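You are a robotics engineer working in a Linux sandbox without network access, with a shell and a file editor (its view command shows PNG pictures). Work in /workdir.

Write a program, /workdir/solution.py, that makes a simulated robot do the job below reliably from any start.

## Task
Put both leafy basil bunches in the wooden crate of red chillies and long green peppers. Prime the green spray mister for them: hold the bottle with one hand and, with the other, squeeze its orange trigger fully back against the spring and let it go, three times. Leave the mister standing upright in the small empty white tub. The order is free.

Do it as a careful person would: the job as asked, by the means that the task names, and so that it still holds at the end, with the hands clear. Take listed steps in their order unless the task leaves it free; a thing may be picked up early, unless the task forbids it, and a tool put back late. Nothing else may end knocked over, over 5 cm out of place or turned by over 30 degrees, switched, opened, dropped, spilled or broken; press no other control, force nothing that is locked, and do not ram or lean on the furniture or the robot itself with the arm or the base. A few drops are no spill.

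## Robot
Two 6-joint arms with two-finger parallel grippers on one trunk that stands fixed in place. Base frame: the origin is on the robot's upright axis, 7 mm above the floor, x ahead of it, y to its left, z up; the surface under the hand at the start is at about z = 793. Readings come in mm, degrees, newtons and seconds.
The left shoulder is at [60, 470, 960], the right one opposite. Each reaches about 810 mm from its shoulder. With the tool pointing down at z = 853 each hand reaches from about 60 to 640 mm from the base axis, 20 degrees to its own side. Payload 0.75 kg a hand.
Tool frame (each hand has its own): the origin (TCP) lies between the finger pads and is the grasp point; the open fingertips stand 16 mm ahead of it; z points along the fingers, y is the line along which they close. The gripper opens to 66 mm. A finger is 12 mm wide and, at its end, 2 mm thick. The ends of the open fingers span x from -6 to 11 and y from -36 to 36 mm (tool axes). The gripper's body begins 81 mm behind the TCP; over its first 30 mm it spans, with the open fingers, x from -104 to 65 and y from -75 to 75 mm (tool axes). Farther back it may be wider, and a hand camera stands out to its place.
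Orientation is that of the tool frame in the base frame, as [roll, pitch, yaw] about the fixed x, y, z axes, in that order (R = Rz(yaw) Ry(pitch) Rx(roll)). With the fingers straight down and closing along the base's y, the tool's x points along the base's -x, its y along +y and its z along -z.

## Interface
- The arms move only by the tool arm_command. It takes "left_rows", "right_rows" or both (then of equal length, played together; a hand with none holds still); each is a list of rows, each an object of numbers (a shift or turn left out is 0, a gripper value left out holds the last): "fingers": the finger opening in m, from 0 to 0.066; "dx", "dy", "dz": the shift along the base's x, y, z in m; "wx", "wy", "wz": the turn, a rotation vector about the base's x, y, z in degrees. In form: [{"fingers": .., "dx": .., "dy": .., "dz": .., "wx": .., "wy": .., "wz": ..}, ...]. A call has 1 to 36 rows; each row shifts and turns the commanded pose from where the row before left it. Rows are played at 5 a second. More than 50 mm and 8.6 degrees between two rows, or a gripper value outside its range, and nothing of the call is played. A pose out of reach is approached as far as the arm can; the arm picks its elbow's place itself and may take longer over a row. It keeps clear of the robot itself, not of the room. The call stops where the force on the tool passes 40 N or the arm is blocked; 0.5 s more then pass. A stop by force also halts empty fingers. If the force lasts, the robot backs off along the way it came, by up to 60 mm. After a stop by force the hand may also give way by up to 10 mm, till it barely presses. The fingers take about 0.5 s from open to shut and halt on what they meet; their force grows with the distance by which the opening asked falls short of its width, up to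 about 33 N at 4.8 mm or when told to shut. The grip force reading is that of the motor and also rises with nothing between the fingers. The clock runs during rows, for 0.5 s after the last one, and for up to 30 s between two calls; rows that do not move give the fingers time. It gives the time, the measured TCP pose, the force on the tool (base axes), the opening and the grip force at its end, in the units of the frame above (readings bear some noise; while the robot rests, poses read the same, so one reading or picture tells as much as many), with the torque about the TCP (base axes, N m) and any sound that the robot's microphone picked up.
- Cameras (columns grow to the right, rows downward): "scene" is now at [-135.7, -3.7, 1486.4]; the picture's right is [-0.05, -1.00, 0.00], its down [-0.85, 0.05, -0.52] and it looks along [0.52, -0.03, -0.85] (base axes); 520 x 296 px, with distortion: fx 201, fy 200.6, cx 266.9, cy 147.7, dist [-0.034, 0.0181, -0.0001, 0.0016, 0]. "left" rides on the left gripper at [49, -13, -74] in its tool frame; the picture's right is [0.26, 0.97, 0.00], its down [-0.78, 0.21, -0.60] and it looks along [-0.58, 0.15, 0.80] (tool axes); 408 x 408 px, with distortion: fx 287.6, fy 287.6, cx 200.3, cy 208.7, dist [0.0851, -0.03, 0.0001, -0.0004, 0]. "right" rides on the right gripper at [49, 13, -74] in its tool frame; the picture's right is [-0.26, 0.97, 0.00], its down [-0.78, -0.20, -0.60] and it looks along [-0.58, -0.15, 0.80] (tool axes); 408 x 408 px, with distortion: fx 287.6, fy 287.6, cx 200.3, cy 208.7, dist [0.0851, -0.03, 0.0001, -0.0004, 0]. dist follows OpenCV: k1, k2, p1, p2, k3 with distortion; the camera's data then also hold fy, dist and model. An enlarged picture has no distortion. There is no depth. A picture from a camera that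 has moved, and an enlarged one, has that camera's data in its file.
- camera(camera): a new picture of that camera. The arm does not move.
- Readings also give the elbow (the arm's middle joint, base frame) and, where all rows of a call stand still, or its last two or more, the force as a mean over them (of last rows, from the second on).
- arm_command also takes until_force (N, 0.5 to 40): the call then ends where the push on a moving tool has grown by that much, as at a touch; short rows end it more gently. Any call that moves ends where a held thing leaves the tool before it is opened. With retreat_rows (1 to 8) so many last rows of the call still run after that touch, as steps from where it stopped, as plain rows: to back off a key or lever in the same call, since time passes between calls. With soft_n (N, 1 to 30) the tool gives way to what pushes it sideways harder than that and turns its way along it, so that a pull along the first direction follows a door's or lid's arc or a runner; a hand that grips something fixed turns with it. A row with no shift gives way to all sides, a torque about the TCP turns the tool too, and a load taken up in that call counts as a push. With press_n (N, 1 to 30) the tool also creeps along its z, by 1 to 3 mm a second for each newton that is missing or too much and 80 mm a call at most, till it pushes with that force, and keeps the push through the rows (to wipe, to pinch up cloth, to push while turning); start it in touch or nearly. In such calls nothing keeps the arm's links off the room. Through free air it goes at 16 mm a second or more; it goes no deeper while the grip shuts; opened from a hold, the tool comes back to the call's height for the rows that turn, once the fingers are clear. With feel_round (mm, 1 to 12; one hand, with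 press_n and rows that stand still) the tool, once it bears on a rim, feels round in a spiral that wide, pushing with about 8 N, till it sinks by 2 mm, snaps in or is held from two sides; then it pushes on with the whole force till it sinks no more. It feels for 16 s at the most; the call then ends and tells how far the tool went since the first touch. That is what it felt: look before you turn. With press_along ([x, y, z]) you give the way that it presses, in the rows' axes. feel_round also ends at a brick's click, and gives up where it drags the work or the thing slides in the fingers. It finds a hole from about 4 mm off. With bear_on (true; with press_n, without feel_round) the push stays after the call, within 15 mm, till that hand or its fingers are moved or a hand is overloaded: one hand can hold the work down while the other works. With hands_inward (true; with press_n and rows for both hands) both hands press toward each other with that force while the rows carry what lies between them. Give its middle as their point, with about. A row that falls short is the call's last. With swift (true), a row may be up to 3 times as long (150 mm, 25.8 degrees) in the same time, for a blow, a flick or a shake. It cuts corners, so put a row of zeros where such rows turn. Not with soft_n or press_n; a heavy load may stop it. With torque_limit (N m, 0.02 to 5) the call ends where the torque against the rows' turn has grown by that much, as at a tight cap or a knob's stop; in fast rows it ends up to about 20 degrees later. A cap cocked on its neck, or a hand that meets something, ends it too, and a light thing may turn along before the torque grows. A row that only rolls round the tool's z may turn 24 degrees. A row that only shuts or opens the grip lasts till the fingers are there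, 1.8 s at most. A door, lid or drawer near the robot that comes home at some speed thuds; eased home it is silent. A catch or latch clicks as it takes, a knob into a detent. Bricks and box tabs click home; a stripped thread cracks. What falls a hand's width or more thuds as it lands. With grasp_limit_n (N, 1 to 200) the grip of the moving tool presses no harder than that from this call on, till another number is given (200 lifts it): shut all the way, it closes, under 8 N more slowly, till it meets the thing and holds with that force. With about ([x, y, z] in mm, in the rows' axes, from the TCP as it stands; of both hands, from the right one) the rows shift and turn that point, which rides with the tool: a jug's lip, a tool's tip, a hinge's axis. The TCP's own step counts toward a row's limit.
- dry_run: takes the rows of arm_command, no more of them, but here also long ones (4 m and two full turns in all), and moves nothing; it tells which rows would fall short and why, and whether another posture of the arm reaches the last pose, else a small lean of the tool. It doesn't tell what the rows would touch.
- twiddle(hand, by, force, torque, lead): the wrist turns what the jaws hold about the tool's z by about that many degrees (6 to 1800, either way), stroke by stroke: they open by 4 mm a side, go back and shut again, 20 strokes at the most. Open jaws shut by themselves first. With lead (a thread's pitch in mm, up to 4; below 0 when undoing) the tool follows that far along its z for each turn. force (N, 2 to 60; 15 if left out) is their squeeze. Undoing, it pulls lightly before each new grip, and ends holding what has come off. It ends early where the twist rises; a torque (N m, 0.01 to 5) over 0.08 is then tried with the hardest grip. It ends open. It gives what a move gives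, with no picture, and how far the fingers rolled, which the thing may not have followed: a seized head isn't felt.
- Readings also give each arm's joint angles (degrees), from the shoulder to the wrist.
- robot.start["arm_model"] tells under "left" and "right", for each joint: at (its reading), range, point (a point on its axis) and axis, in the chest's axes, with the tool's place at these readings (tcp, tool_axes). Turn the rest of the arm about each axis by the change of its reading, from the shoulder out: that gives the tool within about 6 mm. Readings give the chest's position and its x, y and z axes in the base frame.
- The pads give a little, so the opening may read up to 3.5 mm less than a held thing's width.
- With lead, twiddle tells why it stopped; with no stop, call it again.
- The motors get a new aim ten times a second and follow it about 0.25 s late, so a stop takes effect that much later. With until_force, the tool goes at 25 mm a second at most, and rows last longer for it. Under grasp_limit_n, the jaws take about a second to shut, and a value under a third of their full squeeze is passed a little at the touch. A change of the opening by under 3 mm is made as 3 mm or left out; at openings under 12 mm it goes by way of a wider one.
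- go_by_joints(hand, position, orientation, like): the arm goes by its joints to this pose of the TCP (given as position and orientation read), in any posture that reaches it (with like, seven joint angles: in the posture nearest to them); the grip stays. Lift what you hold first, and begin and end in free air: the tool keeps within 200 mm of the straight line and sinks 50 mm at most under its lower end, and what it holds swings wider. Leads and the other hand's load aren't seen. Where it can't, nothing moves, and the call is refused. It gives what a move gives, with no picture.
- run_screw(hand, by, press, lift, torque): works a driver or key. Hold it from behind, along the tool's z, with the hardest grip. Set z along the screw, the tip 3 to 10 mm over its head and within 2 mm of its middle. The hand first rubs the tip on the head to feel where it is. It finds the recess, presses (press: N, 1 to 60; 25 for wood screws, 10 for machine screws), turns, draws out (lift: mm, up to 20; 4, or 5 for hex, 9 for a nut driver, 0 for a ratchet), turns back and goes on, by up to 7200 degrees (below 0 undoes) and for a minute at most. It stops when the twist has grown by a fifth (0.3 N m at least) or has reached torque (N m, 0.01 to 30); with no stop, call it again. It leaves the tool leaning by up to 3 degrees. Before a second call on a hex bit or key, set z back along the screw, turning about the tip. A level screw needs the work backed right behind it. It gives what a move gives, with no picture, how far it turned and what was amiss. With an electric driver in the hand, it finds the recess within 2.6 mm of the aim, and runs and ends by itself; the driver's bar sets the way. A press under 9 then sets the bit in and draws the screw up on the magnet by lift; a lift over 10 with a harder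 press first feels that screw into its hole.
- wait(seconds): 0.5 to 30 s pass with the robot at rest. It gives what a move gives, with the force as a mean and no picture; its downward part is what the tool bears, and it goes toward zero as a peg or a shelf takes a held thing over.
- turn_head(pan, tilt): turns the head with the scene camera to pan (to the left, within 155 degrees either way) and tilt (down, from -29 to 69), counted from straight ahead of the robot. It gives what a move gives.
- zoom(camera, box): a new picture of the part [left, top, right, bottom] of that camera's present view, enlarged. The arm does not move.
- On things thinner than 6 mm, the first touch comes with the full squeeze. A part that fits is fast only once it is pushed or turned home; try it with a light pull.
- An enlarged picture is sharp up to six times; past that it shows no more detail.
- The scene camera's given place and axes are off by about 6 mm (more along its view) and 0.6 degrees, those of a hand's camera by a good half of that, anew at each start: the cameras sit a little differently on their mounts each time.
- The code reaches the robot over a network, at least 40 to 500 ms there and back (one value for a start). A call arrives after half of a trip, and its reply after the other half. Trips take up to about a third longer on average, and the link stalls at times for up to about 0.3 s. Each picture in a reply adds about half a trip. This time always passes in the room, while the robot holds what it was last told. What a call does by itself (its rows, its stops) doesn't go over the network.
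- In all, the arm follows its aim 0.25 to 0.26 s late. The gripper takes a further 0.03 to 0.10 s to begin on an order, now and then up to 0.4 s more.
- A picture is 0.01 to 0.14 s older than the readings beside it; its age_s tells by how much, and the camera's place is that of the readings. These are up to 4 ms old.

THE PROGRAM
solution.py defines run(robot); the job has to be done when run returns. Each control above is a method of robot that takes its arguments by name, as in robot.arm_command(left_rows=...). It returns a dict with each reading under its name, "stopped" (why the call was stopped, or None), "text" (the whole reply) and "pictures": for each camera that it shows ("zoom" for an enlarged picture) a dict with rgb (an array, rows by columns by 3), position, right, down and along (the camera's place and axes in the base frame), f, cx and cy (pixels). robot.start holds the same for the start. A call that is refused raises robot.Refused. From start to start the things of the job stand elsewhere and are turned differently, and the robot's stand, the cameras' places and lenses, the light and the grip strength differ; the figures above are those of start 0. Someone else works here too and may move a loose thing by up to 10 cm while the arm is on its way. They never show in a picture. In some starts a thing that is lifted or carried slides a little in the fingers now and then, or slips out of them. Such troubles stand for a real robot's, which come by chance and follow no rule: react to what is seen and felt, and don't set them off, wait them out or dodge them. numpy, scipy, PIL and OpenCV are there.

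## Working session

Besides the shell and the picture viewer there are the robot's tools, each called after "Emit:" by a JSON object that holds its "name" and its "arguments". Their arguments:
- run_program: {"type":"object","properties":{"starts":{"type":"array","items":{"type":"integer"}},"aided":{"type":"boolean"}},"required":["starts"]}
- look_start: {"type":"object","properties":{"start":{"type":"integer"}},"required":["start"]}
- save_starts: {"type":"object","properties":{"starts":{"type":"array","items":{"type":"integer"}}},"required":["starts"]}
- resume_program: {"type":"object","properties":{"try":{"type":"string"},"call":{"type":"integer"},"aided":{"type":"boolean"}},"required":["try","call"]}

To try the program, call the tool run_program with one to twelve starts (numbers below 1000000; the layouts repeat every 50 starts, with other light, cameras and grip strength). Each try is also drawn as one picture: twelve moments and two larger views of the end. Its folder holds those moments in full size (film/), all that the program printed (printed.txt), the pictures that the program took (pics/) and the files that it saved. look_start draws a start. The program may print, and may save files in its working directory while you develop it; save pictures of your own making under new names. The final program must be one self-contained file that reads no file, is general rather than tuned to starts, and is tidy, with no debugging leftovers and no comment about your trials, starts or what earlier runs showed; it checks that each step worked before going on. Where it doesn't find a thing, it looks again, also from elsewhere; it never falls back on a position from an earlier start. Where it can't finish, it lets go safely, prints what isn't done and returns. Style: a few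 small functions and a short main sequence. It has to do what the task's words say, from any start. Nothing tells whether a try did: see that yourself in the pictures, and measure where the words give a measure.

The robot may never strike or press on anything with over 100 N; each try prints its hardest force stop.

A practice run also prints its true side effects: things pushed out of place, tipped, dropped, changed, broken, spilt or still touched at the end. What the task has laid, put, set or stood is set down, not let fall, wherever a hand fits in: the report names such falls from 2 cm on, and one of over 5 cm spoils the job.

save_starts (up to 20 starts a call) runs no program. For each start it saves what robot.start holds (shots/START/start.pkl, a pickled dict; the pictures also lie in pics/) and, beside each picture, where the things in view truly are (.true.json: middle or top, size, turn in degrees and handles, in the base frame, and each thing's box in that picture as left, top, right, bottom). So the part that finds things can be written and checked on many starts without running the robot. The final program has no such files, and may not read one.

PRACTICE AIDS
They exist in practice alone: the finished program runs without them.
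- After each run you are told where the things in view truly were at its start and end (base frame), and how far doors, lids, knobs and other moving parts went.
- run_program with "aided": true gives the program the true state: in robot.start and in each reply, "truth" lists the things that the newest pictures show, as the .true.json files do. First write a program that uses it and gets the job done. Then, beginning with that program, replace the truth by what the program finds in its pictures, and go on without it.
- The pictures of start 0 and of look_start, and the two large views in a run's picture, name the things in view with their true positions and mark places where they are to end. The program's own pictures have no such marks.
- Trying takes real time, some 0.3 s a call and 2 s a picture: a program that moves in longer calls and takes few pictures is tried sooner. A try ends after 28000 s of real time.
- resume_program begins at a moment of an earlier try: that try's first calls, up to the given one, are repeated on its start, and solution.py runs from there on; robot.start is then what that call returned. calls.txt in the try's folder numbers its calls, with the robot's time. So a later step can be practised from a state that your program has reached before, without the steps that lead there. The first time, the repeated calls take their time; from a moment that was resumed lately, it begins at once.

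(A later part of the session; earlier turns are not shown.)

Emit:
{"name": "run_program", "arguments": {"starts": [40,41,42,43,44,45,46,47,48,49]}}

```text
start 40: the program ran to its end; ended at 577 s after 289 calls; force stops 0; side effects: none; picture: runs/048_start40/film.png
truly, at the start (base frame, mm): basil bunch middle [279.0, -16.0, 836.0], turned 0.0 degrees; chilli crate middle [331.0, 233.0, 840.0], turned -90.0 degrees; basil bunch middle [297.0, -205.0, 828.0], turned 68.0 degrees; water mister middle [248.0, -336.0, 912.0], turned 18.0 degrees; water mister trigger middle [219.0, -345.0, 980.0], turned to -0.0 degrees (shut 0.0, open 20.0); small serving tub top [433.0, -233.0, 802.0], turned 68.0 degrees; yellow oxheart tomato middle [485.0, 105.0, 938.0], turned -78.0 degrees; red chilli middle [335.0, 127.0, 828.0], turned -175.0 degrees; yellow oxheart tomato middle [510.0, 17.0, 923.0], turned -76.0 degrees; pink beef tomato middle [412.0, 12.0, 836.0], turned -81.0 degrees; red chilli middle [318.0, 136.0, 814.0], turned -169.0 degrees; red chilli middle [392.0, 146.0, 850.0], turned -151.0 degrees; red chilli middle [310.0, 154.0, 811.0], turned -178.0 degrees; red chilli middle [379.0, 111.0, 813.0], turned 173.0 degrees; red chilli middle [335.0, 165.0, 828.0], turned -169.0 degrees; red chilli middle [252.0, 163.0, 812.0], turned 108.0 degrees
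truly, at the end (base frame, mm): basil bunch middle [385.0, 148.0, 883.0], turned 95.0 degrees; chilli crate middle [331.0, 233.0, 840.0], turned -90.0 degrees; basil bunch middle [285.0, 150.0, 864.0], turned 129.0 degrees; water mister middle [431.0, -228.0, 916.0], turned -111.0 degrees; water mister trigger middle [442.0, -199.0, 984.0], turned to -0.0 degrees (shut 0.0, open 20.0); small serving tub top [433.0, -232.0, 802.0], turned 68.0 degrees; orange tomato middle [504.0, 398.0, 909.0], turned -79.0 degrees; long green pepper middle [239.0, 320.0, 856.0], turned -102.0 degrees; long green pepper middle [331.0, 362.0, 835.0], turned 0.0 degrees; long green pepper middle [300.0, 290.0, 874.0], turned 97.0 degrees; long green pepper middle [252.0, 296.0, 863.0], turned -109.0 degrees; long green pepper middle [277.0, 292.0, 857.0], turned -97.0 degrees; long green pepper middle [346.0, 386.0, 812.0], turned -15.0 degrees; long green pepper middle [301.0, 373.0, 813.0], turned -9.0 degrees; long green pepper middle [270.0, 302.0, 841.0], turned -104.0 degrees; long green pepper middle [341.0, 327.0, 830.0], turned 30.0 degrees
truly, parts that move: water mister trigger turns from 0 (shut) to 20 (open) degrees: -0 at the start, -0 to 20 on the way, -0 at the end
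Looking again: the basil is not where it was
Looking again: stopped in row 8 (right hand): the held thing left the tool; the commanded pose is now the measured one
Done.

start 41: the program ran to its end; ended at 377 s after 200 calls; force stops 0; side effects: none; picture: runs/048_start41/film.png
truly, at the start (base frame, mm): basil bunch middle [280.0, -69.0, 833.0], turned 0.0 degrees; chilli crate middle [331.0, 181.0, 838.0], turned -89.0 degrees; basil bunch middle [247.0, -175.0, 826.0], turned -123.0 degrees; water mister middle [286.0, -395.0, 909.0], turned -7.0 degrees; water mister trigger middle [255.0, -391.0, 977.0], turned to -0.0 degrees (shut 0.0, open 20.0); small serving tub top [423.0, -219.0, 800.0], turned -90.0 degrees; orange tomato middle [503.0, 346.0, 906.0], turned -78.0 degrees; yellow plum tomato middle [593.0, 457.0, 927.0], turned 23.0 degrees; yellow plum tomato middle [593.0, 386.0, 926.0], turned -32.0 degrees; yellow plum tomato middle [626.0, 432.0, 947.0], turned 90.0 degrees; orange tomato middle [576.0, 301.0, 953.0], turned -67.0 degrees; yellow plum tomato middle [609.0, 423.0, 907.0], turned 153.0 degrees; yellow plum tomato middle [587.0, 412.0, 882.0], turned 74.0 degrees; yellow plum tomato middle [598.0, 453.0, 884.0], turned 3.0 degrees; orange tomato middle [520.0, 265.0, 920.0], turned -71.0 degrees; yellow plum tomato middle [638.0, 366.0, 948.0], turned -134.0 degrees
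truly, at the end (base frame, mm): basil bunch middle [374.0, 110.0, 885.0], turned 101.0 degrees; chilli crate middle [330.0, 179.0, 838.0], turned -89.0 degrees; basil bunch middle [300.0, 103.0, 871.0], turned 96.0 degrees; water mister middle [425.0, -213.0, 913.0], turned -89.0 degrees; water mister trigger middle [424.0, -182.0, 981.0], turned to -0.0 degrees (shut 0.0, open 20.0); small serving tub top [423.0, -219.0, 800.0], turned -90.0 degrees; orange tomato middle [503.0, 346.0, 906.0], turned -78.0 degrees; long green pepper middle [329.0, 308.0, 833.0], turned 0.0 degrees; long green pepper middle [240.0, 264.0, 856.0], turned -99.0 degrees; yellow plum tomato middle [593.0, 457.0, 927.0], turned 23.0 degrees; long green pepper middle [344.0, 332.0, 810.0], turned -15.0 degrees; long green pepper middle [299.0, 318.0, 810.0], turned -8.0 degrees; long green pepper middle [250.0, 240.0, 865.0], turned -109.0 degrees; long green pepper middle [299.0, 235.0, 871.0], turned 95.0 degrees; long green pepper middle [274.0, 237.0, 856.0], turned -98.0 degrees; yellow plum tomato middle [593.0, 386.0, 926.0], turned -32.0 degrees
truly, parts that move: water mister trigger turns from 0 (shut) to 20 (open) degrees: -0 at the start, -0 to 20 on the way, -0 at the end
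Done.

start 42: the program ran to its end; ended at 361 s after 204 calls; force stops 0; side effects: none; picture: runs/048_start42/film.png
truly, at the start (base frame, mm): basil bunch middle [277.0, -81.0, 835.0], turned 6.0 degrees; chilli crate middle [364.0, 156.0, 840.0], turned -90.0 degrees; basil bunch middle [273.0, -202.0, 827.0], turned 60.0 degrees; water mister middle [422.0, -421.0, 911.0], turned -63.0 degrees; water mister trigger middle [408.0, -394.0, 979.0], turned to -0.0 degrees (shut 0.0, open 20.0); small serving tub top [454.0, -244.0, 802.0], turned -90.0 degrees; orange tomato middle [537.0, 321.0, 908.0], turned -79.0 degrees; yellow plum tomato middle [629.0, 431.0, 929.0], turned 23.0 degrees; pickling cucumber middle [590.0, -263.0, 948.0], turned 94.0 degrees; small serving tub middle [454.0, -244.0, 826.0], turned -90.0 degrees; yellow plum tomato middle [628.0, 360.0, 927.0], turned -32.0 degrees; long green pepper middle [364.0, 285.0, 835.0], turned -1.0 degrees; yellow plum tomato middle [661.0, 405.0, 949.0], turned 90.0 degrees; long green pepper middle [380.0, 309.0, 812.0], turned -15.0 degrees; yellow plum tomato middle [633.0, 427.0, 886.0], turned 2.0 degrees; yellow plum tomato middle [623.0, 386.0, 884.0], turned 73.0 degrees
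truly, at the end (base frame, mm): basil bunch middle [412.0, 98.0, 883.0], turned 72.0 degrees; chilli crate middle [364.0, 156.0, 840.0], turned -90.0 degrees; basil bunch middle [334.0, 79.0, 892.0], turned 90.0 degrees; water mister middle [452.0, -236.0, 915.0], turned -89.0 degrees; water mister trigger middle [452.0, -206.0, 983.0], turned to -0.0 degrees (shut 0.0, open 20.0); small serving tub top [454.0, -244.0, 802.0], turned -90.0 degrees; long green pepper middle [273.0, 243.0, 855.0], turned -102.0 degrees; long green pepper middle [365.0, 285.0, 835.0], turned 0.0 degrees; orange tomato middle [537.0, 321.0, 908.0], turned -79.0 degrees; long green pepper middle [334.0, 296.0, 812.0], turned -9.0 degrees; long green pepper middle [380.0, 309.0, 812.0], turned -15.0 degrees; long green pepper middle [285.0, 219.0, 862.0], turned -109.0 degrees; long green pepper middle [334.0, 212.0, 873.0], turned 96.0 degrees; yellow plum tomato middle [629.0, 431.0, 929.0], turned 23.0 degrees; long green pepper middle [309.0, 215.0, 857.0], turned -99.0 degrees; pickling cucumber middle [609.0, -340.0, 928.0], turned -65.0 degrees
truly, parts that move: water mister trigger turns from 0 (shut) to 20 (open) degrees: -0 at the start, -0 to 20 on the way, -0 at the end
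Done.

start 43: the program ran to its end; ended at 485 s after 247 calls; force stops 0; side effects: none; picture: runs/048_start43/film.png
truly, at the start (base frame, mm): basil bunch middle [332.0, -3.0, 846.0], turned 117.0 degrees; chilli crate middle [402.0, 318.0, 850.0], turned -89.0 degrees; basil bunch middle [371.0, -142.0, 838.0], turned 167.0 degrees; water mister middle [522.0, -217.0, 922.0], turned 172.0 degrees; water mister trigger middle [553.0, -221.0, 990.0], turned to -0.0 degrees (shut 0.0, open 20.0); small serving tub top [499.0, -80.0, 812.0], turned -89.0 degrees; red chilli middle [324.0, 246.0, 822.0], turned 109.0 degrees; red chilli middle [407.0, 211.0, 838.0], turned -174.0 degrees; red chilli middle [382.0, 238.0, 821.0], turned -176.0 degrees; red chilli middle [390.0, 220.0, 824.0], turned -168.0 degrees; red chilli middle [407.0, 250.0, 838.0], turned -168.0 degrees; pink beef tomato middle [487.0, 98.0, 846.0], turned -80.0 degrees; long green pepper middle [364.0, 336.0, 861.0], turned 86.0 degrees; red chilli middle [440.0, 243.0, 824.0], turned 169.0 degrees; red chilli middle [464.0, 232.0, 859.0], turned -150.0 degrees; yellow oxheart tomato middle [558.0, 192.0, 948.0], turned -77.0 degrees
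truly, at the end (base frame, mm): basil bunch middle [464.0, 235.0, 890.0], turned 86.0 degrees; chilli crate middle [401.0, 318.0, 850.0], turned -89.0 degrees; basil bunch middle [379.0, 237.0, 888.0], turned 99.0 degrees; water mister middle [497.0, -67.0, 925.0], turned -90.0 degrees; water mister trigger middle [497.0, -36.0, 993.0], turned to -0.0 degrees (shut 0.0, open 20.0); small serving tub top [499.0, -80.0, 812.0], turned -89.0 degrees; long green pepper middle [308.0, 403.0, 865.0], turned -101.0 degrees; long green pepper middle [321.0, 379.0, 873.0], turned -108.0 degrees; long green pepper middle [371.0, 369.0, 883.0], turned 91.0 degrees; long green pepper middle [346.0, 375.0, 867.0], turned -101.0 degrees; long green pepper middle [341.0, 385.0, 850.0], turned -101.0 degrees; long green pepper middle [400.0, 446.0, 845.0], turned 1.0 degrees; long green pepper middle [369.0, 457.0, 822.0], turned -8.0 degrees; long green pepper middle [398.0, 339.0, 875.0], turned 93.0 degrees; long green pepper middle [359.0, 417.0, 825.0], turned -39.0 degrees; long green pepper middle [410.0, 410.0, 840.0], turned 32.0 degrees
truly, parts that move: water mister trigger turns from 0 (shut) to 20 (open) degrees: -0 at the start, -0 to 20 on the way, -0 at the end
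Done.

start 44: the program ran to its end; ended at 378 s after 206 calls; force stops 0; side effects: none; picture: runs/048_start44/film.png
truly, at the start (base frame, mm): basil bunch middle [357.0, 141.0, 839.0], turned -5.0 degrees; chilli crate middle [431.0, 385.0, 844.0], turned -95.0 degrees; basil bunch middle [318.0, 20.0, 831.0], turned -136.0 degrees; water mister middle [307.0, -180.0, 915.0], turned -144.0 degrees; water mister trigger middle [332.0, -162.0, 983.0], turned to -0.0 degrees (shut 0.0, open 20.0); small serving tub top [478.0, -88.0, 806.0], turned 135.0 degrees; small serving tub middle [478.0, -88.0, 830.0], turned 135.0 degrees; red chilli middle [330.0, 321.0, 813.0], turned 94.0 degrees; red chilli middle [346.0, 322.0, 815.0], turned 103.0 degrees; red chilli middle [425.0, 278.0, 831.0], turned -180.0 degrees; red chilli middle [403.0, 307.0, 814.0], turned 177.0 degrees; red chilli middle [409.0, 289.0, 817.0], turned -174.0 degrees; yellow oxheart tomato middle [574.0, 244.0, 941.0], turned -83.0 degrees; red chilli middle [429.0, 317.0, 831.0], turned -174.0 degrees; long green pepper middle [396.0, 406.0, 854.0], turned 80.0 degrees; pickling cucumber middle [619.0, -52.0, 952.0], turned 89.0 degrees
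truly, at the end (base frame, mm): basil bunch middle [475.0, 314.0, 887.0], turned 91.0 degrees; chilli crate middle [431.0, 385.0, 844.0], turned -95.0 degrees; basil bunch middle [382.0, 319.0, 878.0], turned 97.0 degrees; water mister middle [477.0, -80.0, 919.0], turned -68.0 degrees; water mister trigger middle [465.0, -52.0, 987.0], turned to -0.0 degrees (shut 0.0, open 20.0); small serving tub top [478.0, -88.0, 805.0], turned 135.0 degrees; long green pepper middle [357.0, 453.0, 870.0], turned -114.0 degrees; long green pepper middle [350.0, 478.0, 861.0], turned -104.0 degrees; long green pepper middle [405.0, 444.0, 877.0], turned 90.0 degrees; long green pepper middle [380.0, 448.0, 861.0], turned -104.0 degrees; long green pepper middle [375.0, 458.0, 845.0], turned -110.0 degrees; long green pepper middle [432.0, 411.0, 871.0], turned 91.0 degrees; long green pepper middle [337.0, 426.0, 829.0], turned 85.0 degrees; long green pepper middle [396.0, 406.0, 854.0], turned 79.0 degrees; long green pepper middle [420.0, 415.0, 856.0], turned 80.0 degrees; long green pepper middle [442.0, 419.0, 856.0], turned -100.0 degrees
truly, parts that move: water mister trigger turns from 0 (shut) to 20 (open) degrees: -0 at the start, -0 to 20 on the way, -0 at the end
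Done.

start 45: the program ran to its end; ended at 402 s after 213 calls; force stops 0; side effects: none; picture: runs/048_start45/film.png
truly, at the start (base frame, mm): basil bunch middle [326.0, 68.0, 845.0], turned -4.0 degrees; chilli crate middle [397.0, 313.0, 850.0], turned -94.0 degrees; basil bunch middle [283.0, -57.0, 838.0], turned 80.0 degrees; water mister middle [317.0, -198.0, 922.0], turned -169.0 degrees; water mister trigger middle [347.0, -192.0, 989.0], turned to -0.0 degrees (shut 0.0, open 20.0); small serving tub top [464.0, -97.0, 812.0], turned -9.0 degrees; red chilli middle [393.0, 206.0, 837.0], turned -179.0 degrees; red chilli middle [377.0, 217.0, 824.0], turned -173.0 degrees; red chilli middle [370.0, 235.0, 821.0], turned 178.0 degrees; red chilli middle [297.0, 248.0, 820.0], turned 95.0 degrees; red chilli middle [313.0, 249.0, 822.0], turned 103.0 degrees; pink beef tomato middle [461.0, 85.0, 845.0], turned -85.0 degrees; red chilli middle [396.0, 244.0, 838.0], turned -174.0 degrees; yellow oxheart tomato middle [541.0, 173.0, 948.0], turned -82.0 degrees; red chilli middle [451.0, 221.0, 859.0], turned -155.0 degrees; red chilli middle [428.0, 235.0, 824.0], turned 164.0 degrees
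truly, at the end (base frame, mm): basil bunch middle [445.0, 224.0, 890.0], turned 93.0 degrees; chilli crate middle [397.0, 311.0, 850.0], turned -94.0 degrees; basil bunch middle [359.0, 240.0, 883.0], turned 117.0 degrees; water mister middle [470.0, -100.0, 925.0], turned 171.0 degrees; water mister trigger middle [501.0, -104.0, 993.0], turned to -0.0 degrees (shut 0.0, open 20.0); long green pepper middle [312.0, 404.0, 865.0], turned -106.0 degrees; long green pepper middle [370.0, 370.0, 884.0], turned 98.0 degrees; long green pepper middle [323.0, 381.0, 863.0], turned -113.0 degrees; long green pepper middle [350.0, 374.0, 866.0], turned -105.0 degrees; long green pepper middle [343.0, 383.0, 850.0], turned -106.0 degrees; long green pepper middle [407.0, 439.0, 845.0], turned -4.0 degrees; long green pepper middle [400.0, 336.0, 878.0], turned 94.0 degrees; long green pepper middle [377.0, 453.0, 822.0], turned -13.0 degrees; long green pepper middle [364.0, 414.0, 825.0], turned -44.0 degrees; long green pepper middle [367.0, 334.0, 862.0], turned 81.0 degrees; long green pepper middle [390.0, 338.0, 863.0], turned 81.0 degrees
truly, parts that move: water mister trigger turns from 0 (shut) to 20 (open) degrees: -0 at the start, -0 to 20 on the way, -0 at the end
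Looking again: the basil is not where it was
Done.

start 46: the program ran to its end; ended at 476 s after 237 calls; force stops 0; side effects: none; picture: runs/048_start46/film.png
truly, at the start (base frame, mm): basil bunch middle [281.0, -18.0, 827.0], turned -128.0 degrees; chilli crate middle [360.0, 250.0, 832.0], turned -88.0 degrees; basil bunch middle [327.0, -159.0, 819.0], turned -90.0 degrees; water mister middle [325.0, -281.0, 903.0], turned 96.0 degrees; water mister trigger middle [328.0, -312.0, 971.0], turned to -0.0 degrees (shut 0.0, open 20.0); small serving tub top [458.0, -209.0, 794.0], turned 71.0 degrees; red chilli middle [367.0, 143.0, 819.0], turned -173.0 degrees; red chilli middle [342.0, 170.0, 803.0], turned -176.0 degrees; red chilli middle [350.0, 152.0, 806.0], turned -167.0 degrees; red chilli middle [360.0, 117.0, 802.0], turned -16.0 degrees; red chilli middle [283.0, 178.0, 804.0], turned 109.0 degrees; red chilli middle [267.0, 175.0, 802.0], turned 101.0 degrees; red chilli middle [366.0, 182.0, 820.0], turned -168.0 degrees; yellow oxheart tomato middle [518.0, 126.0, 929.0], turned -76.0 degrees; red chilli middle [412.0, 129.0, 804.0], turned 174.0 degrees; red chilli middle [424.0, 164.0, 841.0], turned -149.0 degrees
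truly, at the end (base frame, mm): basil bunch middle [410.0, 179.0, 877.0], turned 97.0 degrees; chilli crate middle [360.0, 250.0, 832.0], turned -88.0 degrees; basil bunch middle [327.0, 176.0, 866.0], turned 100.0 degrees; water mister middle [463.0, -200.0, 907.0], turned -108.0 degrees; water mister trigger middle [473.0, -171.0, 975.0], turned to -0.0 degrees (shut 0.0, open 20.0); small serving tub top [459.0, -209.0, 794.0], turned 71.0 degrees; long green pepper middle [269.0, 333.0, 850.0], turned -97.0 degrees; long green pepper middle [279.0, 309.0, 859.0], turned -108.0 degrees; long green pepper middle [327.0, 306.0, 866.0], turned 96.0 degrees; long green pepper middle [356.0, 379.0, 827.0], turned 1.0 degrees; long green pepper middle [303.0, 307.0, 850.0], turned -96.0 degrees; orange tomato middle [528.0, 419.0, 900.0], turned -77.0 degrees; long green pepper middle [326.0, 389.0, 804.0], turned -7.0 degrees; long green pepper middle [297.0, 317.0, 833.0], turned -103.0 degrees; long green pepper middle [371.0, 403.0, 804.0], turned -14.0 degrees; long green pepper middle [366.0, 344.0, 821.0], turned 31.0 degrees
truly, parts that move: water mister trigger turns from 0 (shut) to 20 (open) degrees: -0 at the start, -0 to 20 on the way, -0 at the end
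Done.

start 47: the program ran to its end; ended at 366 s after 203 calls; force stops 0; side effects: none; picture: runs/048_start47/film.png
truly, at the start (base frame, mm): basil bunch middle [295.0, -122.0, 839.0], turned -3.0 degrees; chilli crate middle [360.0, 124.0, 844.0], turned -93.0 degrees; basil bunch middle [291.0, -212.0, 831.0], turned -3.0 degrees; water mister middle [306.0, -442.0, 915.0], turned -110.0 degrees; water mister trigger middle [316.0, -413.0, 983.0], turned to -0.0 degrees (shut 0.0, open 20.0); small serving tub top [445.0, -355.0, 806.0], turned 99.0 degrees; orange tomato middle [542.0, 279.0, 912.0], turned -82.0 degrees; yellow plum tomato middle [639.0, 383.0, 933.0], turned 20.0 degrees; yellow plum tomato middle [634.0, 313.0, 931.0], turned -36.0 degrees; small serving tub middle [445.0, -355.0, 830.0], turned 99.0 degrees; yellow plum tomato middle [644.0, 379.0, 890.0], turned -1.0 degrees; long green pepper middle [384.0, 275.0, 816.0], turned -18.0 degrees; yellow plum tomato middle [670.0, 356.0, 953.0], turned 87.0 degrees; long green pepper middle [367.0, 253.0, 840.0], turned -4.0 degrees; yellow plum tomato middle [653.0, 349.0, 913.0], turned 149.0 degrees; yellow plum tomato middle [630.0, 339.0, 888.0], turned 70.0 degrees
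truly, at the end (base frame, mm): basil bunch middle [405.0, 46.0, 885.0], turned 99.0 degrees; chilli crate middle [360.0, 124.0, 844.0], turned -93.0 degrees; basil bunch middle [316.0, 56.0, 878.0], turned 96.0 degrees; water mister middle [445.0, -346.0, 919.0], turned -81.0 degrees; water mister trigger middle [440.0, -315.0, 987.0], turned to -0.0 degrees (shut 0.0, open 20.0); small serving tub top [445.0, -354.0, 806.0], turned 99.0 degrees; pickling cucumber middle [577.0, -385.0, 933.0], turned -68.0 degrees; pickling cucumber middle [570.0, -395.0, 904.0], turned -83.0 degrees; pickling cucumber middle [595.0, -469.0, 899.0], turned -89.0 degrees; pickling cucumber middle [563.0, -307.0, 952.0], turned 91.0 degrees; small serving tub middle [445.0, -354.0, 830.0], turned 99.0 degrees; pickling cucumber middle [604.0, -376.0, 942.0], turned 111.0 degrees; pickling cucumber middle [627.0, -483.0, 914.0], turned -69.0 degrees; long green pepper middle [276.0, 214.0, 862.0], turned -102.0 degrees; pickling cucumber middle [562.0, -308.0, 907.0], turned 118.0 degrees; long green pepper middle [368.0, 252.0, 839.0], turned -3.0 degrees
truly, parts that move: water mister trigger turns from 0 (shut) to 20 (open) degrees: -0 at the start, -0 to 20 on the way, -0 at the end
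Done.

start 48: the program ran to its end; ended at 449 s after 240 calls; force stops 2, the hardest at 40 N; side effects: none; picture: runs/048_start48/film.png
truly, at the start (base frame, mm): basil bunch middle [340.0, 129.0, 839.0], turned 3.0 degrees; chilli crate middle [379.0, 380.0, 844.0], turned -87.0 degrees; basil bunch middle [346.0, 39.0, 832.0], turned 3.0 degrees; water mister middle [475.0, -201.0, 915.0], turned 47.0 degrees; water mister trigger middle [454.0, -224.0, 983.0], turned to -0.0 degrees (shut 0.0, open 20.0); small serving tub top [514.0, -30.0, 806.0], turned -82.0 degrees; small serving tub middle [514.0, -30.0, 831.0], turned -82.0 degrees; red chilli middle [389.0, 274.0, 831.0], turned -172.0 degrees; red chilli middle [371.0, 282.0, 818.0], turned -166.0 degrees; red chilli middle [304.0, 306.0, 816.0], turned 111.0 degrees; red chilli middle [363.0, 299.0, 815.0], turned -175.0 degrees; pink beef tomato middle [472.0, 163.0, 839.0], turned -78.0 degrees; yellow oxheart tomato middle [540.0, 260.0, 942.0], turned -75.0 degrees; pickling cucumber middle [627.0, -27.0, 952.0], turned 97.0 degrees; yellow oxheart tomato middle [569.0, 174.0, 927.0], turned -73.0 degrees; red chilli middle [387.0, 312.0, 832.0], turned -166.0 degrees
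truly, at the end (base frame, mm): basil bunch middle [436.0, 312.0, 887.0], turned 94.0 degrees; chilli crate middle [379.0, 380.0, 844.0], turned -87.0 degrees; basil bunch middle [353.0, 304.0, 879.0], turned 103.0 degrees; water mister middle [514.0, -25.0, 919.0], turned -98.0 degrees; water mister trigger middle [518.0, 6.0, 987.0], turned to -0.0 degrees (shut 0.0, open 20.0); small serving tub top [514.0, -30.0, 806.0], turned -82.0 degrees; long green pepper middle [297.0, 438.0, 871.0], turned -106.0 degrees; long green pepper middle [345.0, 435.0, 878.0], turned 98.0 degrees; long green pepper middle [286.0, 461.0, 862.0], turned -96.0 degrees; long green pepper middle [320.0, 436.0, 862.0], turned -95.0 degrees; long green pepper middle [377.0, 408.0, 872.0], turned 101.0 degrees; long green pepper middle [315.0, 445.0, 845.0], turned -101.0 degrees; long green pepper middle [366.0, 409.0, 858.0], turned 88.0 degrees; long green pepper middle [386.0, 416.0, 856.0], turned -92.0 degrees; long green pepper middle [342.0, 396.0, 855.0], turned 88.0 degrees; long green pepper middle [372.0, 509.0, 839.0], turned 3.0 degrees
truly, parts that move: water mister trigger turns from 0 (shut) to 20 (open) degrees: -0 at the start, -0 to 20 on the way, -0 at the end
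Looking again: stopped in row 3 (right hand): the force on the tool passed its limit at 40 N (the readings are from after the stop); the commanded pose is now the measured one
Done.

start 49: the program ran to its end; ended at 439 s after 206 calls; force stops 0; side effects: none; picture: runs/048_start49/film.png
truly, at the start (base frame, mm): basil bunch middle [393.0, 92.0, 841.0], turned -6.0 degrees; chilli crate middle [472.0, 334.0, 846.0], turned -96.0 degrees; basil bunch middle [360.0, -16.0, 833.0], turned 74.0 degrees; water mister middle [431.0, -210.0, 917.0], turned 72.0 degrees; water mister trigger middle [421.0, -239.0, 985.0], turned to -0.0 degrees (shut 0.0, open 20.0); small serving tub top [517.0, -73.0, 808.0], turned -96.0 degrees; red chilli middle [385.0, 273.0, 818.0], turned 101.0 degrees; red chilli middle [442.0, 257.0, 817.0], turned 176.0 degrees; red chilli middle [464.0, 227.0, 833.0], turned 179.0 degrees; pink beef tomato middle [528.0, 105.0, 841.0], turned -87.0 degrees; red chilli middle [468.0, 266.0, 833.0], turned -176.0 degrees; long green pepper middle [437.0, 356.0, 856.0], turned 79.0 degrees; red chilli middle [500.0, 255.0, 820.0], turned 162.0 degrees; red chilli middle [459.0, 288.0, 815.0], turned 177.0 degrees; red chilli middle [523.0, 240.0, 855.0], turned -157.0 degrees; small serving tub middle [517.0, -73.0, 832.0], turned -96.0 degrees
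truly, at the end (base frame, mm): basil bunch middle [513.0, 261.0, 890.0], turned 93.0 degrees; chilli crate middle [472.0, 334.0, 846.0], turned -96.0 degrees; basil bunch middle [429.0, 264.0, 880.0], turned 94.0 degrees; water mister middle [524.0, -64.0, 921.0], turned -97.0 degrees; water mister trigger middle [527.0, -34.0, 989.0], turned to -0.0 degrees (shut 0.0, open 20.0); small serving tub top [517.0, -73.0, 808.0], turned -96.0 degrees; long green pepper middle [392.0, 429.0, 864.0], turned -105.0 degrees; long green pepper middle [399.0, 404.0, 873.0], turned -115.0 degrees; long green pepper middle [422.0, 398.0, 864.0], turned -104.0 degrees; long green pepper middle [446.0, 394.0, 880.0], turned 88.0 degrees; long green pepper middle [418.0, 408.0, 847.0], turned -111.0 degrees; long green pepper middle [378.0, 377.0, 831.0], turned 83.0 degrees; long green pepper middle [475.0, 363.0, 875.0], turned 92.0 degrees; long green pepper middle [437.0, 355.0, 857.0], turned 78.0 degrees; long green pepper middle [464.0, 365.0, 860.0], turned 80.0 degrees; long green pepper middle [398.0, 371.0, 829.0], turned 80.0 degrees
truly, parts that move: water mister trigger turns from 0 (shut) to 20 (open) degrees: -0 at the start, -0 to 20 on the way, -0 at the end
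Done.
```

```bash
cd /workdir && cmp solution.py core.py && echo same && wc -l solution.py && for s in 40 45 48; do echo "== $s"; ls runs/048_start$s; cat runs/048_start$s/printed.txt; grep -n -i -E "left the tool|stopp|force" runs/048_start$s/calls.txt | cut -c1-250 | head -20; done
```

```text
same
1021 solution.py
== 40
calls.txt
film
film.png
pics
printed.txt
solution.py
Looking again: the basil is not where it was
Looking again: stopped in row 8 (right hand): the held thing left the tool; the commanded pose is now the measured one
Done.
== 45
calls.txt
film
film.png
pics
printed.txt
solution.py
Looking again: the basil is not where it was
Done.
== 48
calls.txt
film
film.png
pics
printed.txt
solution.py
Looking again: stopped in row 3 (right hand): the force on the tool passed its limit at 40 N (the readings are from after the stop); the commanded pose is now the measured one
Done.
```

View /workdir/runs/048_start40/film.png

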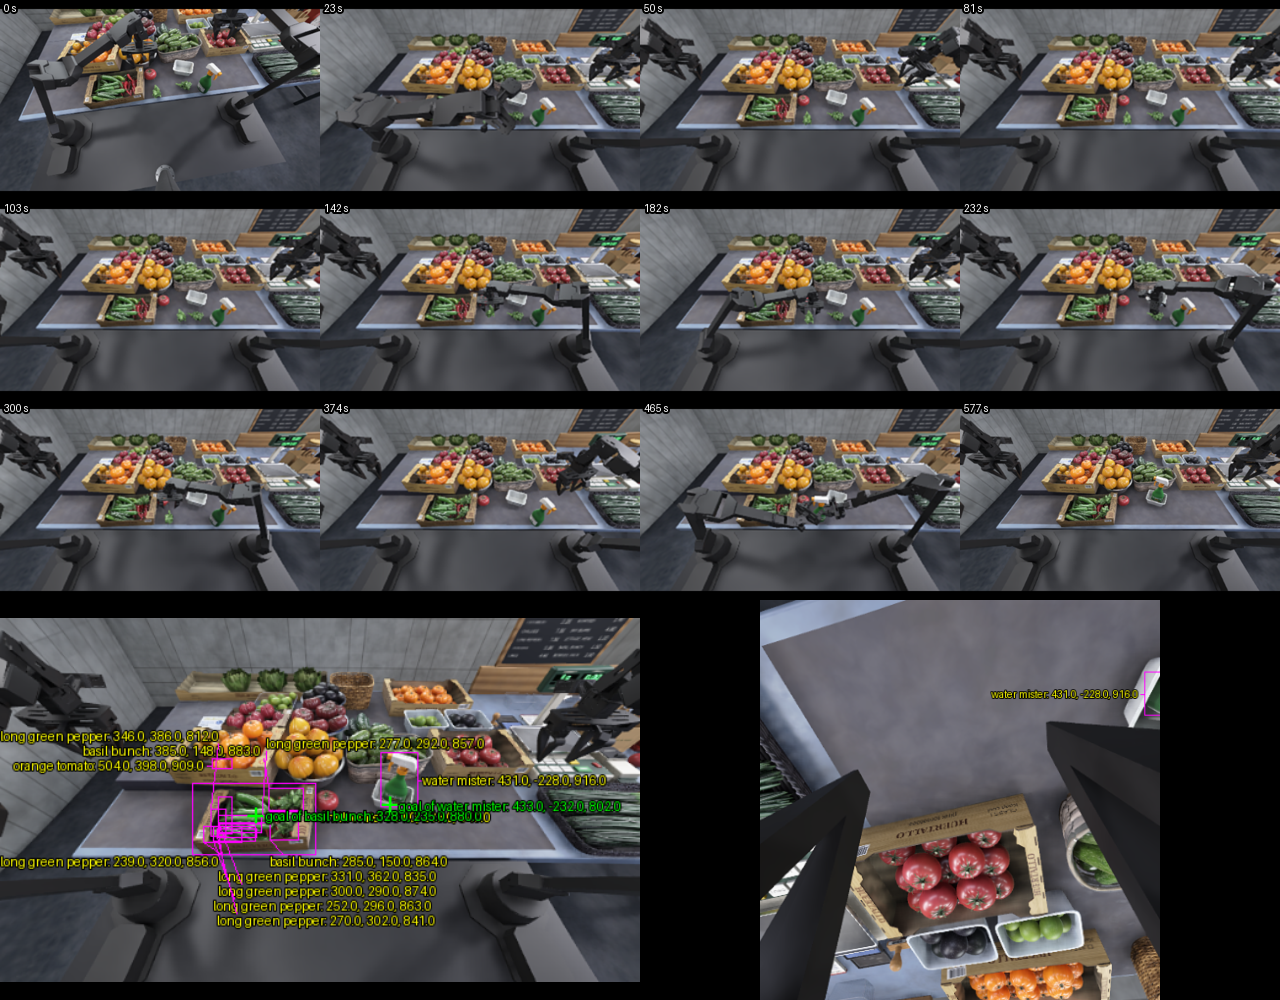

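View /workdir/runs/048_start48/film.png

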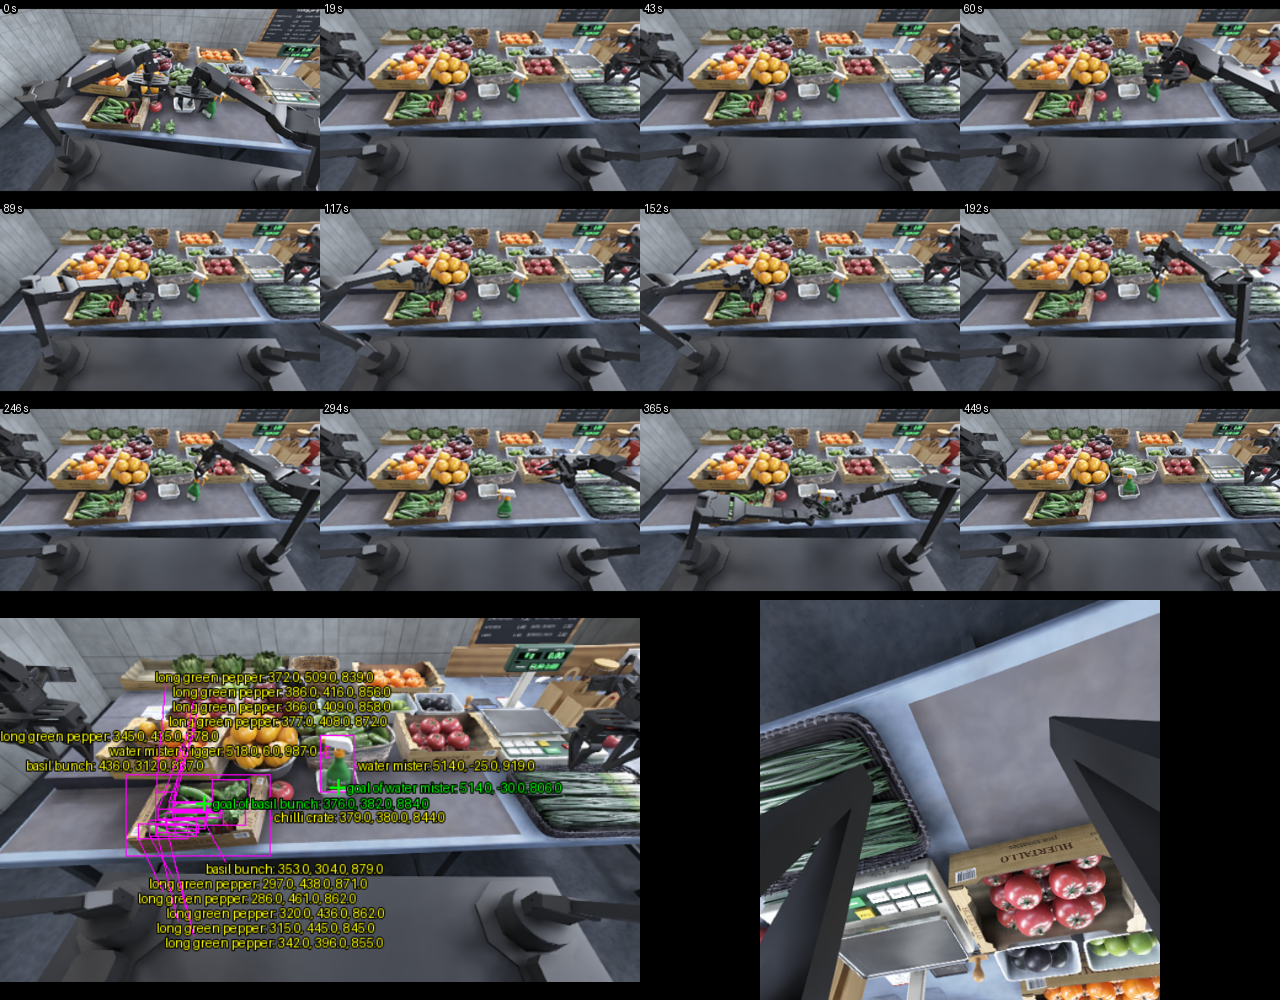

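```bash
cd /workdir && for s in 40 48; do echo "== $s"; wc -l runs/048_start$s/calls.txt; cut -c1-110 runs/048_start$s/calls.txt | awk 'NR>=60 && NR<=175' | tr '\n' ';' | cut -c1-6000; echo; ls runs/048_start$s/pics | grep png | tr '\n' ' ' | cut -c1-3000; echo; done
```

```text
== 40
289 runs/048_start40/calls.txt
60 142.4 s arm_command;61 145.1 s arm_command;62 146.6 s arm_command;63 150.1 s arm_command;64 153.4 s arm_command;65 155.0 s arm_command;66 156.3 s arm_command;67 157.6 s arm_command;68 158.9 s arm_command;69 165.1 s arm_command;70 165.9 s arm_command;71 166.2 s zoom;72 167.0 s zoom;73 172.1 s arm_command;74 174.7 s arm_command;75 174.9 s camera;76 176.6 s arm_command;77 177.5 s arm_command;78 178.4 s arm_command;79 178.6 s camera;80 180.1 s arm_command;81 181.0 s arm_command;82 182.3 s arm_command;83 183.8 s arm_command;84 185.0 s arm_command;85 187.3 s arm_command;86 190.0 s arm_command;87 195.0 s arm_command;88 196.1 s arm_command;89 198.2 s arm_command;90 200.3 s arm_command;91 203.6 s arm_command;92 206.6 s arm_command;93 208.3 s arm_command;94 209.4 s arm_command;95 210.7 s arm_command;96 211.8 s arm_command;97 213.1 s arm_command;98 219.6 s arm_command;99 220.7 s arm_command;100 220.9 s zoom;101 221.7 s zoom;102 225.4 s arm_command;103 228.3 s arm_command;104 228.5 s camera;105 230.0 s arm_command;106 230.9 s arm_command;107 231.1 s camera;108 232.5 s arm_command;109 233.8 s arm_command;110 235.1 s arm_command;111 236.3 s arm_command;112 238.4 s arm_command;113 241.4 s arm_command;114 243.1 s arm_command;115 244.4 s arm_command;116 245.7 s arm_command;117 246.8 s arm_command;118 247.8 s arm_command;119 252.7 s arm_command;120 253.8 s arm_command;121 254.0 s zoom;122 269.4 s zoom;123 272.8 s arm_command;124 275.7 s arm_command;125 275.9 s camera;126 277.7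 s arm_command;127 278.5 s arm_command;128 278.7 s camera;129 280.1 s arm_command;130 281.4 s arm_command;131 282.6 s arm_command;132 283.9 s arm_command;133 286.0 s arm_command;134 288.3 s arm_command;135 292.8 s arm_command;136 295.4 s arm_command;137 297.1 s arm_command;138 300.4 s arm_command;139 303.7 s arm_command;140 305.4 s arm_command;141 306.5 s arm_command;142 307.8 s arm_command;143 308.9 s arm_command;144 310.0 s arm_command;145 316.1 s arm_command;146 317.0 s arm_command;147 317.2 s zoom;148 318.0 s zoom;149 323.0 s arm_command;150 325.5 s arm_command;151 325.6 s camera;152 327.4 s arm_command;153 327.6 s camera;154 329.0 s arm_command;155 329.9 s arm_command;156 331.1 s arm_command;157 332.5 s arm_command;158 333.8 s arm_command;159 336.1 s arm_command;160 338.9 s arm_command;161 343.6 s arm_command;162 344.4 s arm_command;163 346.9 s arm_command;164 349.5 s arm_command;165 353.0 s arm_command;166 356.3 s arm_command;167 358.0 s arm_command;168 359.1 s arm_command;169 360.4 s arm_command;170 361.6 s arm_command;171 362.7 s arm_command;172 369.3 s arm_command;173 370.4 s arm_command;174 370.6 s zoom;175 371.3 s zoom;

000_left.png 000_right.png 000_scene.png 007_scene.png 008_zoom.png 009_zoom.png 014_left.png 018_left.png 022_left.png 029_right.png 033_right.png 037_right.png 041_zoom.png 042_zoom.png 047_left.png 052_left.png 061_zoom.png 062_zoom.png 067_right.png 069_right.png 092_zoom.png 093_zoom.png 097_left.png 101_left.png 126_zoom.png 127_zoom.png 130_right.png 133_right.png 149_zoom.png 150_zoom.png 154_right.png 157_right.png 179_zoom.png 180_zoom.png 183_left.png 185_left.png 208_zoom.png 209_zoom.png 213_right.png 215_right.png 224_zoom.png 239_zoom.png 240_zoom.png 243_right.png 246_right.png 256_left.png 259_left.png 261_left.png 300_zoom.png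 301_zoom.png 304_right.png 307_right.png 316_zoom.png 330_zoom.png 331_zoom.png 

== 48
240 runs/048_start48/calls.txt
60 126.9 s zoom;61 131.2 s arm_command;62 134.1 s arm_command;63 134.2 s camera;64 135.6 s arm_command;65 136.7 s arm_command;66 137.5 s arm_command;67 137.6 s camera;68 139.0 s arm_command;69 139.8 s arm_command;70 141.1 s arm_command;71 142.3 s arm_command;72 143.5 s arm_command;73 145.6 s arm_command;74 148.2 s arm_command;75 152.2 s arm_command;76 153.1 s arm_command;77 155.5 s arm_command;78 157.5 s arm_command;79 161.0 s arm_command;80 164.2 s arm_command;81 166.6 s arm_command;82 167.9 s arm_command;83 169.1 s arm_command;84 170.3 s arm_command;85 176.1 s arm_command;86 176.9 s arm_command;87 177.1 s zoom;88 177.7 s zoom;89 181.6 s arm_command;90 182.5 s arm_command;91 182.6 s camera;92 185.4 s arm_command;93 185.5 s camera;94 187.6 s arm_command;95 189.0 s arm_command;96 190.2 s arm_command;97 192.0 s arm_command;98 194.0 s arm_command;99 195.2 s arm_command;100 196.3 s arm_command;101 197.5 s arm_command;102 198.7 s arm_command;103 199.9 s arm_command;104 201.1 s arm_command;105 202.3 s arm_command;106 203.2 s arm_command;107 205.2 s arm_command;108 206.8 s arm_command;109 208.0 s arm_command;110 209.3 s arm_command;111 210.6 s arm_command;112 214.3 s arm_command;113 215.3 s arm_command;114 215.4 s zoom;115 233.2 s zoom;116 236.7 s arm_command;117 238.0 s arm_command;118 238.1 s camera;119 241.1 s arm_command;120 241.9 s arm_command;121 242.0 s camera;122 244.2 s arm_command;123 245.5 s arm_command;124 246.8 s arm_command;125 248.2 s arm_command;126 250.4 s arm_command;127 251.4 s arm_command;128 252.2 s arm_command;129 260.1 s arm_command;130 263.3 s arm_command;131 263.5 s zoom;132 266.6 s arm_command;133 267.4 s arm_command;134 268.4 s arm_command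;135 269.2 s arm_command;136 270.0 s arm_command;137 270.8 s arm_command;138 271.9 s arm_command;139 274.3 s arm_command;140 275.6 s arm_command;141 277.0 s arm_command;142 278.3 s arm_command;143 284.1 s arm_command;144 285.0 s arm_command;145 285.1 s zoom;146 288.7 s zoom;147 294.0 s arm_command;148 295.6 s arm_command;149 295.7 s camera;150 299.7 s arm_command;151 300.5 s arm_command;152 301.6 s arm_command;153 302.6 s arm_command;154 302.7 s camera;155 305.1 s arm_command;156 306.3 s arm_command;157 307.5 s arm_command;158 308.7 s arm_command;159 309.7 s arm_command;160 310.6 s arm_command;161 311.6 s arm_command;162 313.6 s arm_command;163 321.4 s arm_command;164 322.8 s arm_command;165 324.8 s arm_command;166 324.9 s camera;167 328.0 s arm_command;168 328.8 s arm_command;169 328.9 s camera;170 331.6 s arm_command;171 331.7 s camera;172 333.9 s arm_command;173 334.9 s arm_command;174 335.9 s arm_command;175 337.2 s arm_command;

000_left.png 000_right.png 000_scene.png 008_scene.png 009_zoom.png 010_zoom.png 015_left.png 019_left.png 023_left.png 030_right.png 034_right.png 038_right.png 042_zoom.png 043_zoom.png 048_left.png 053_left.png 078_zoom.png 079_zoom.png 083_left.png 087_left.png 111_zoom.png 112_zoom.png 116_right.png 118_right.png 142_zoom.png 143_zoom.png 147_right.png 150_right.png 162_zoom.png 177_zoom.png 178_zoom.png 182_right.png 187_right.png 200_left.png 204_left.png 206_left.png 249_zoom.png 250_zoom.png 253_right.png 256_right.png 265_zoom.png 279_zoom.png 280_zoom.png 
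```

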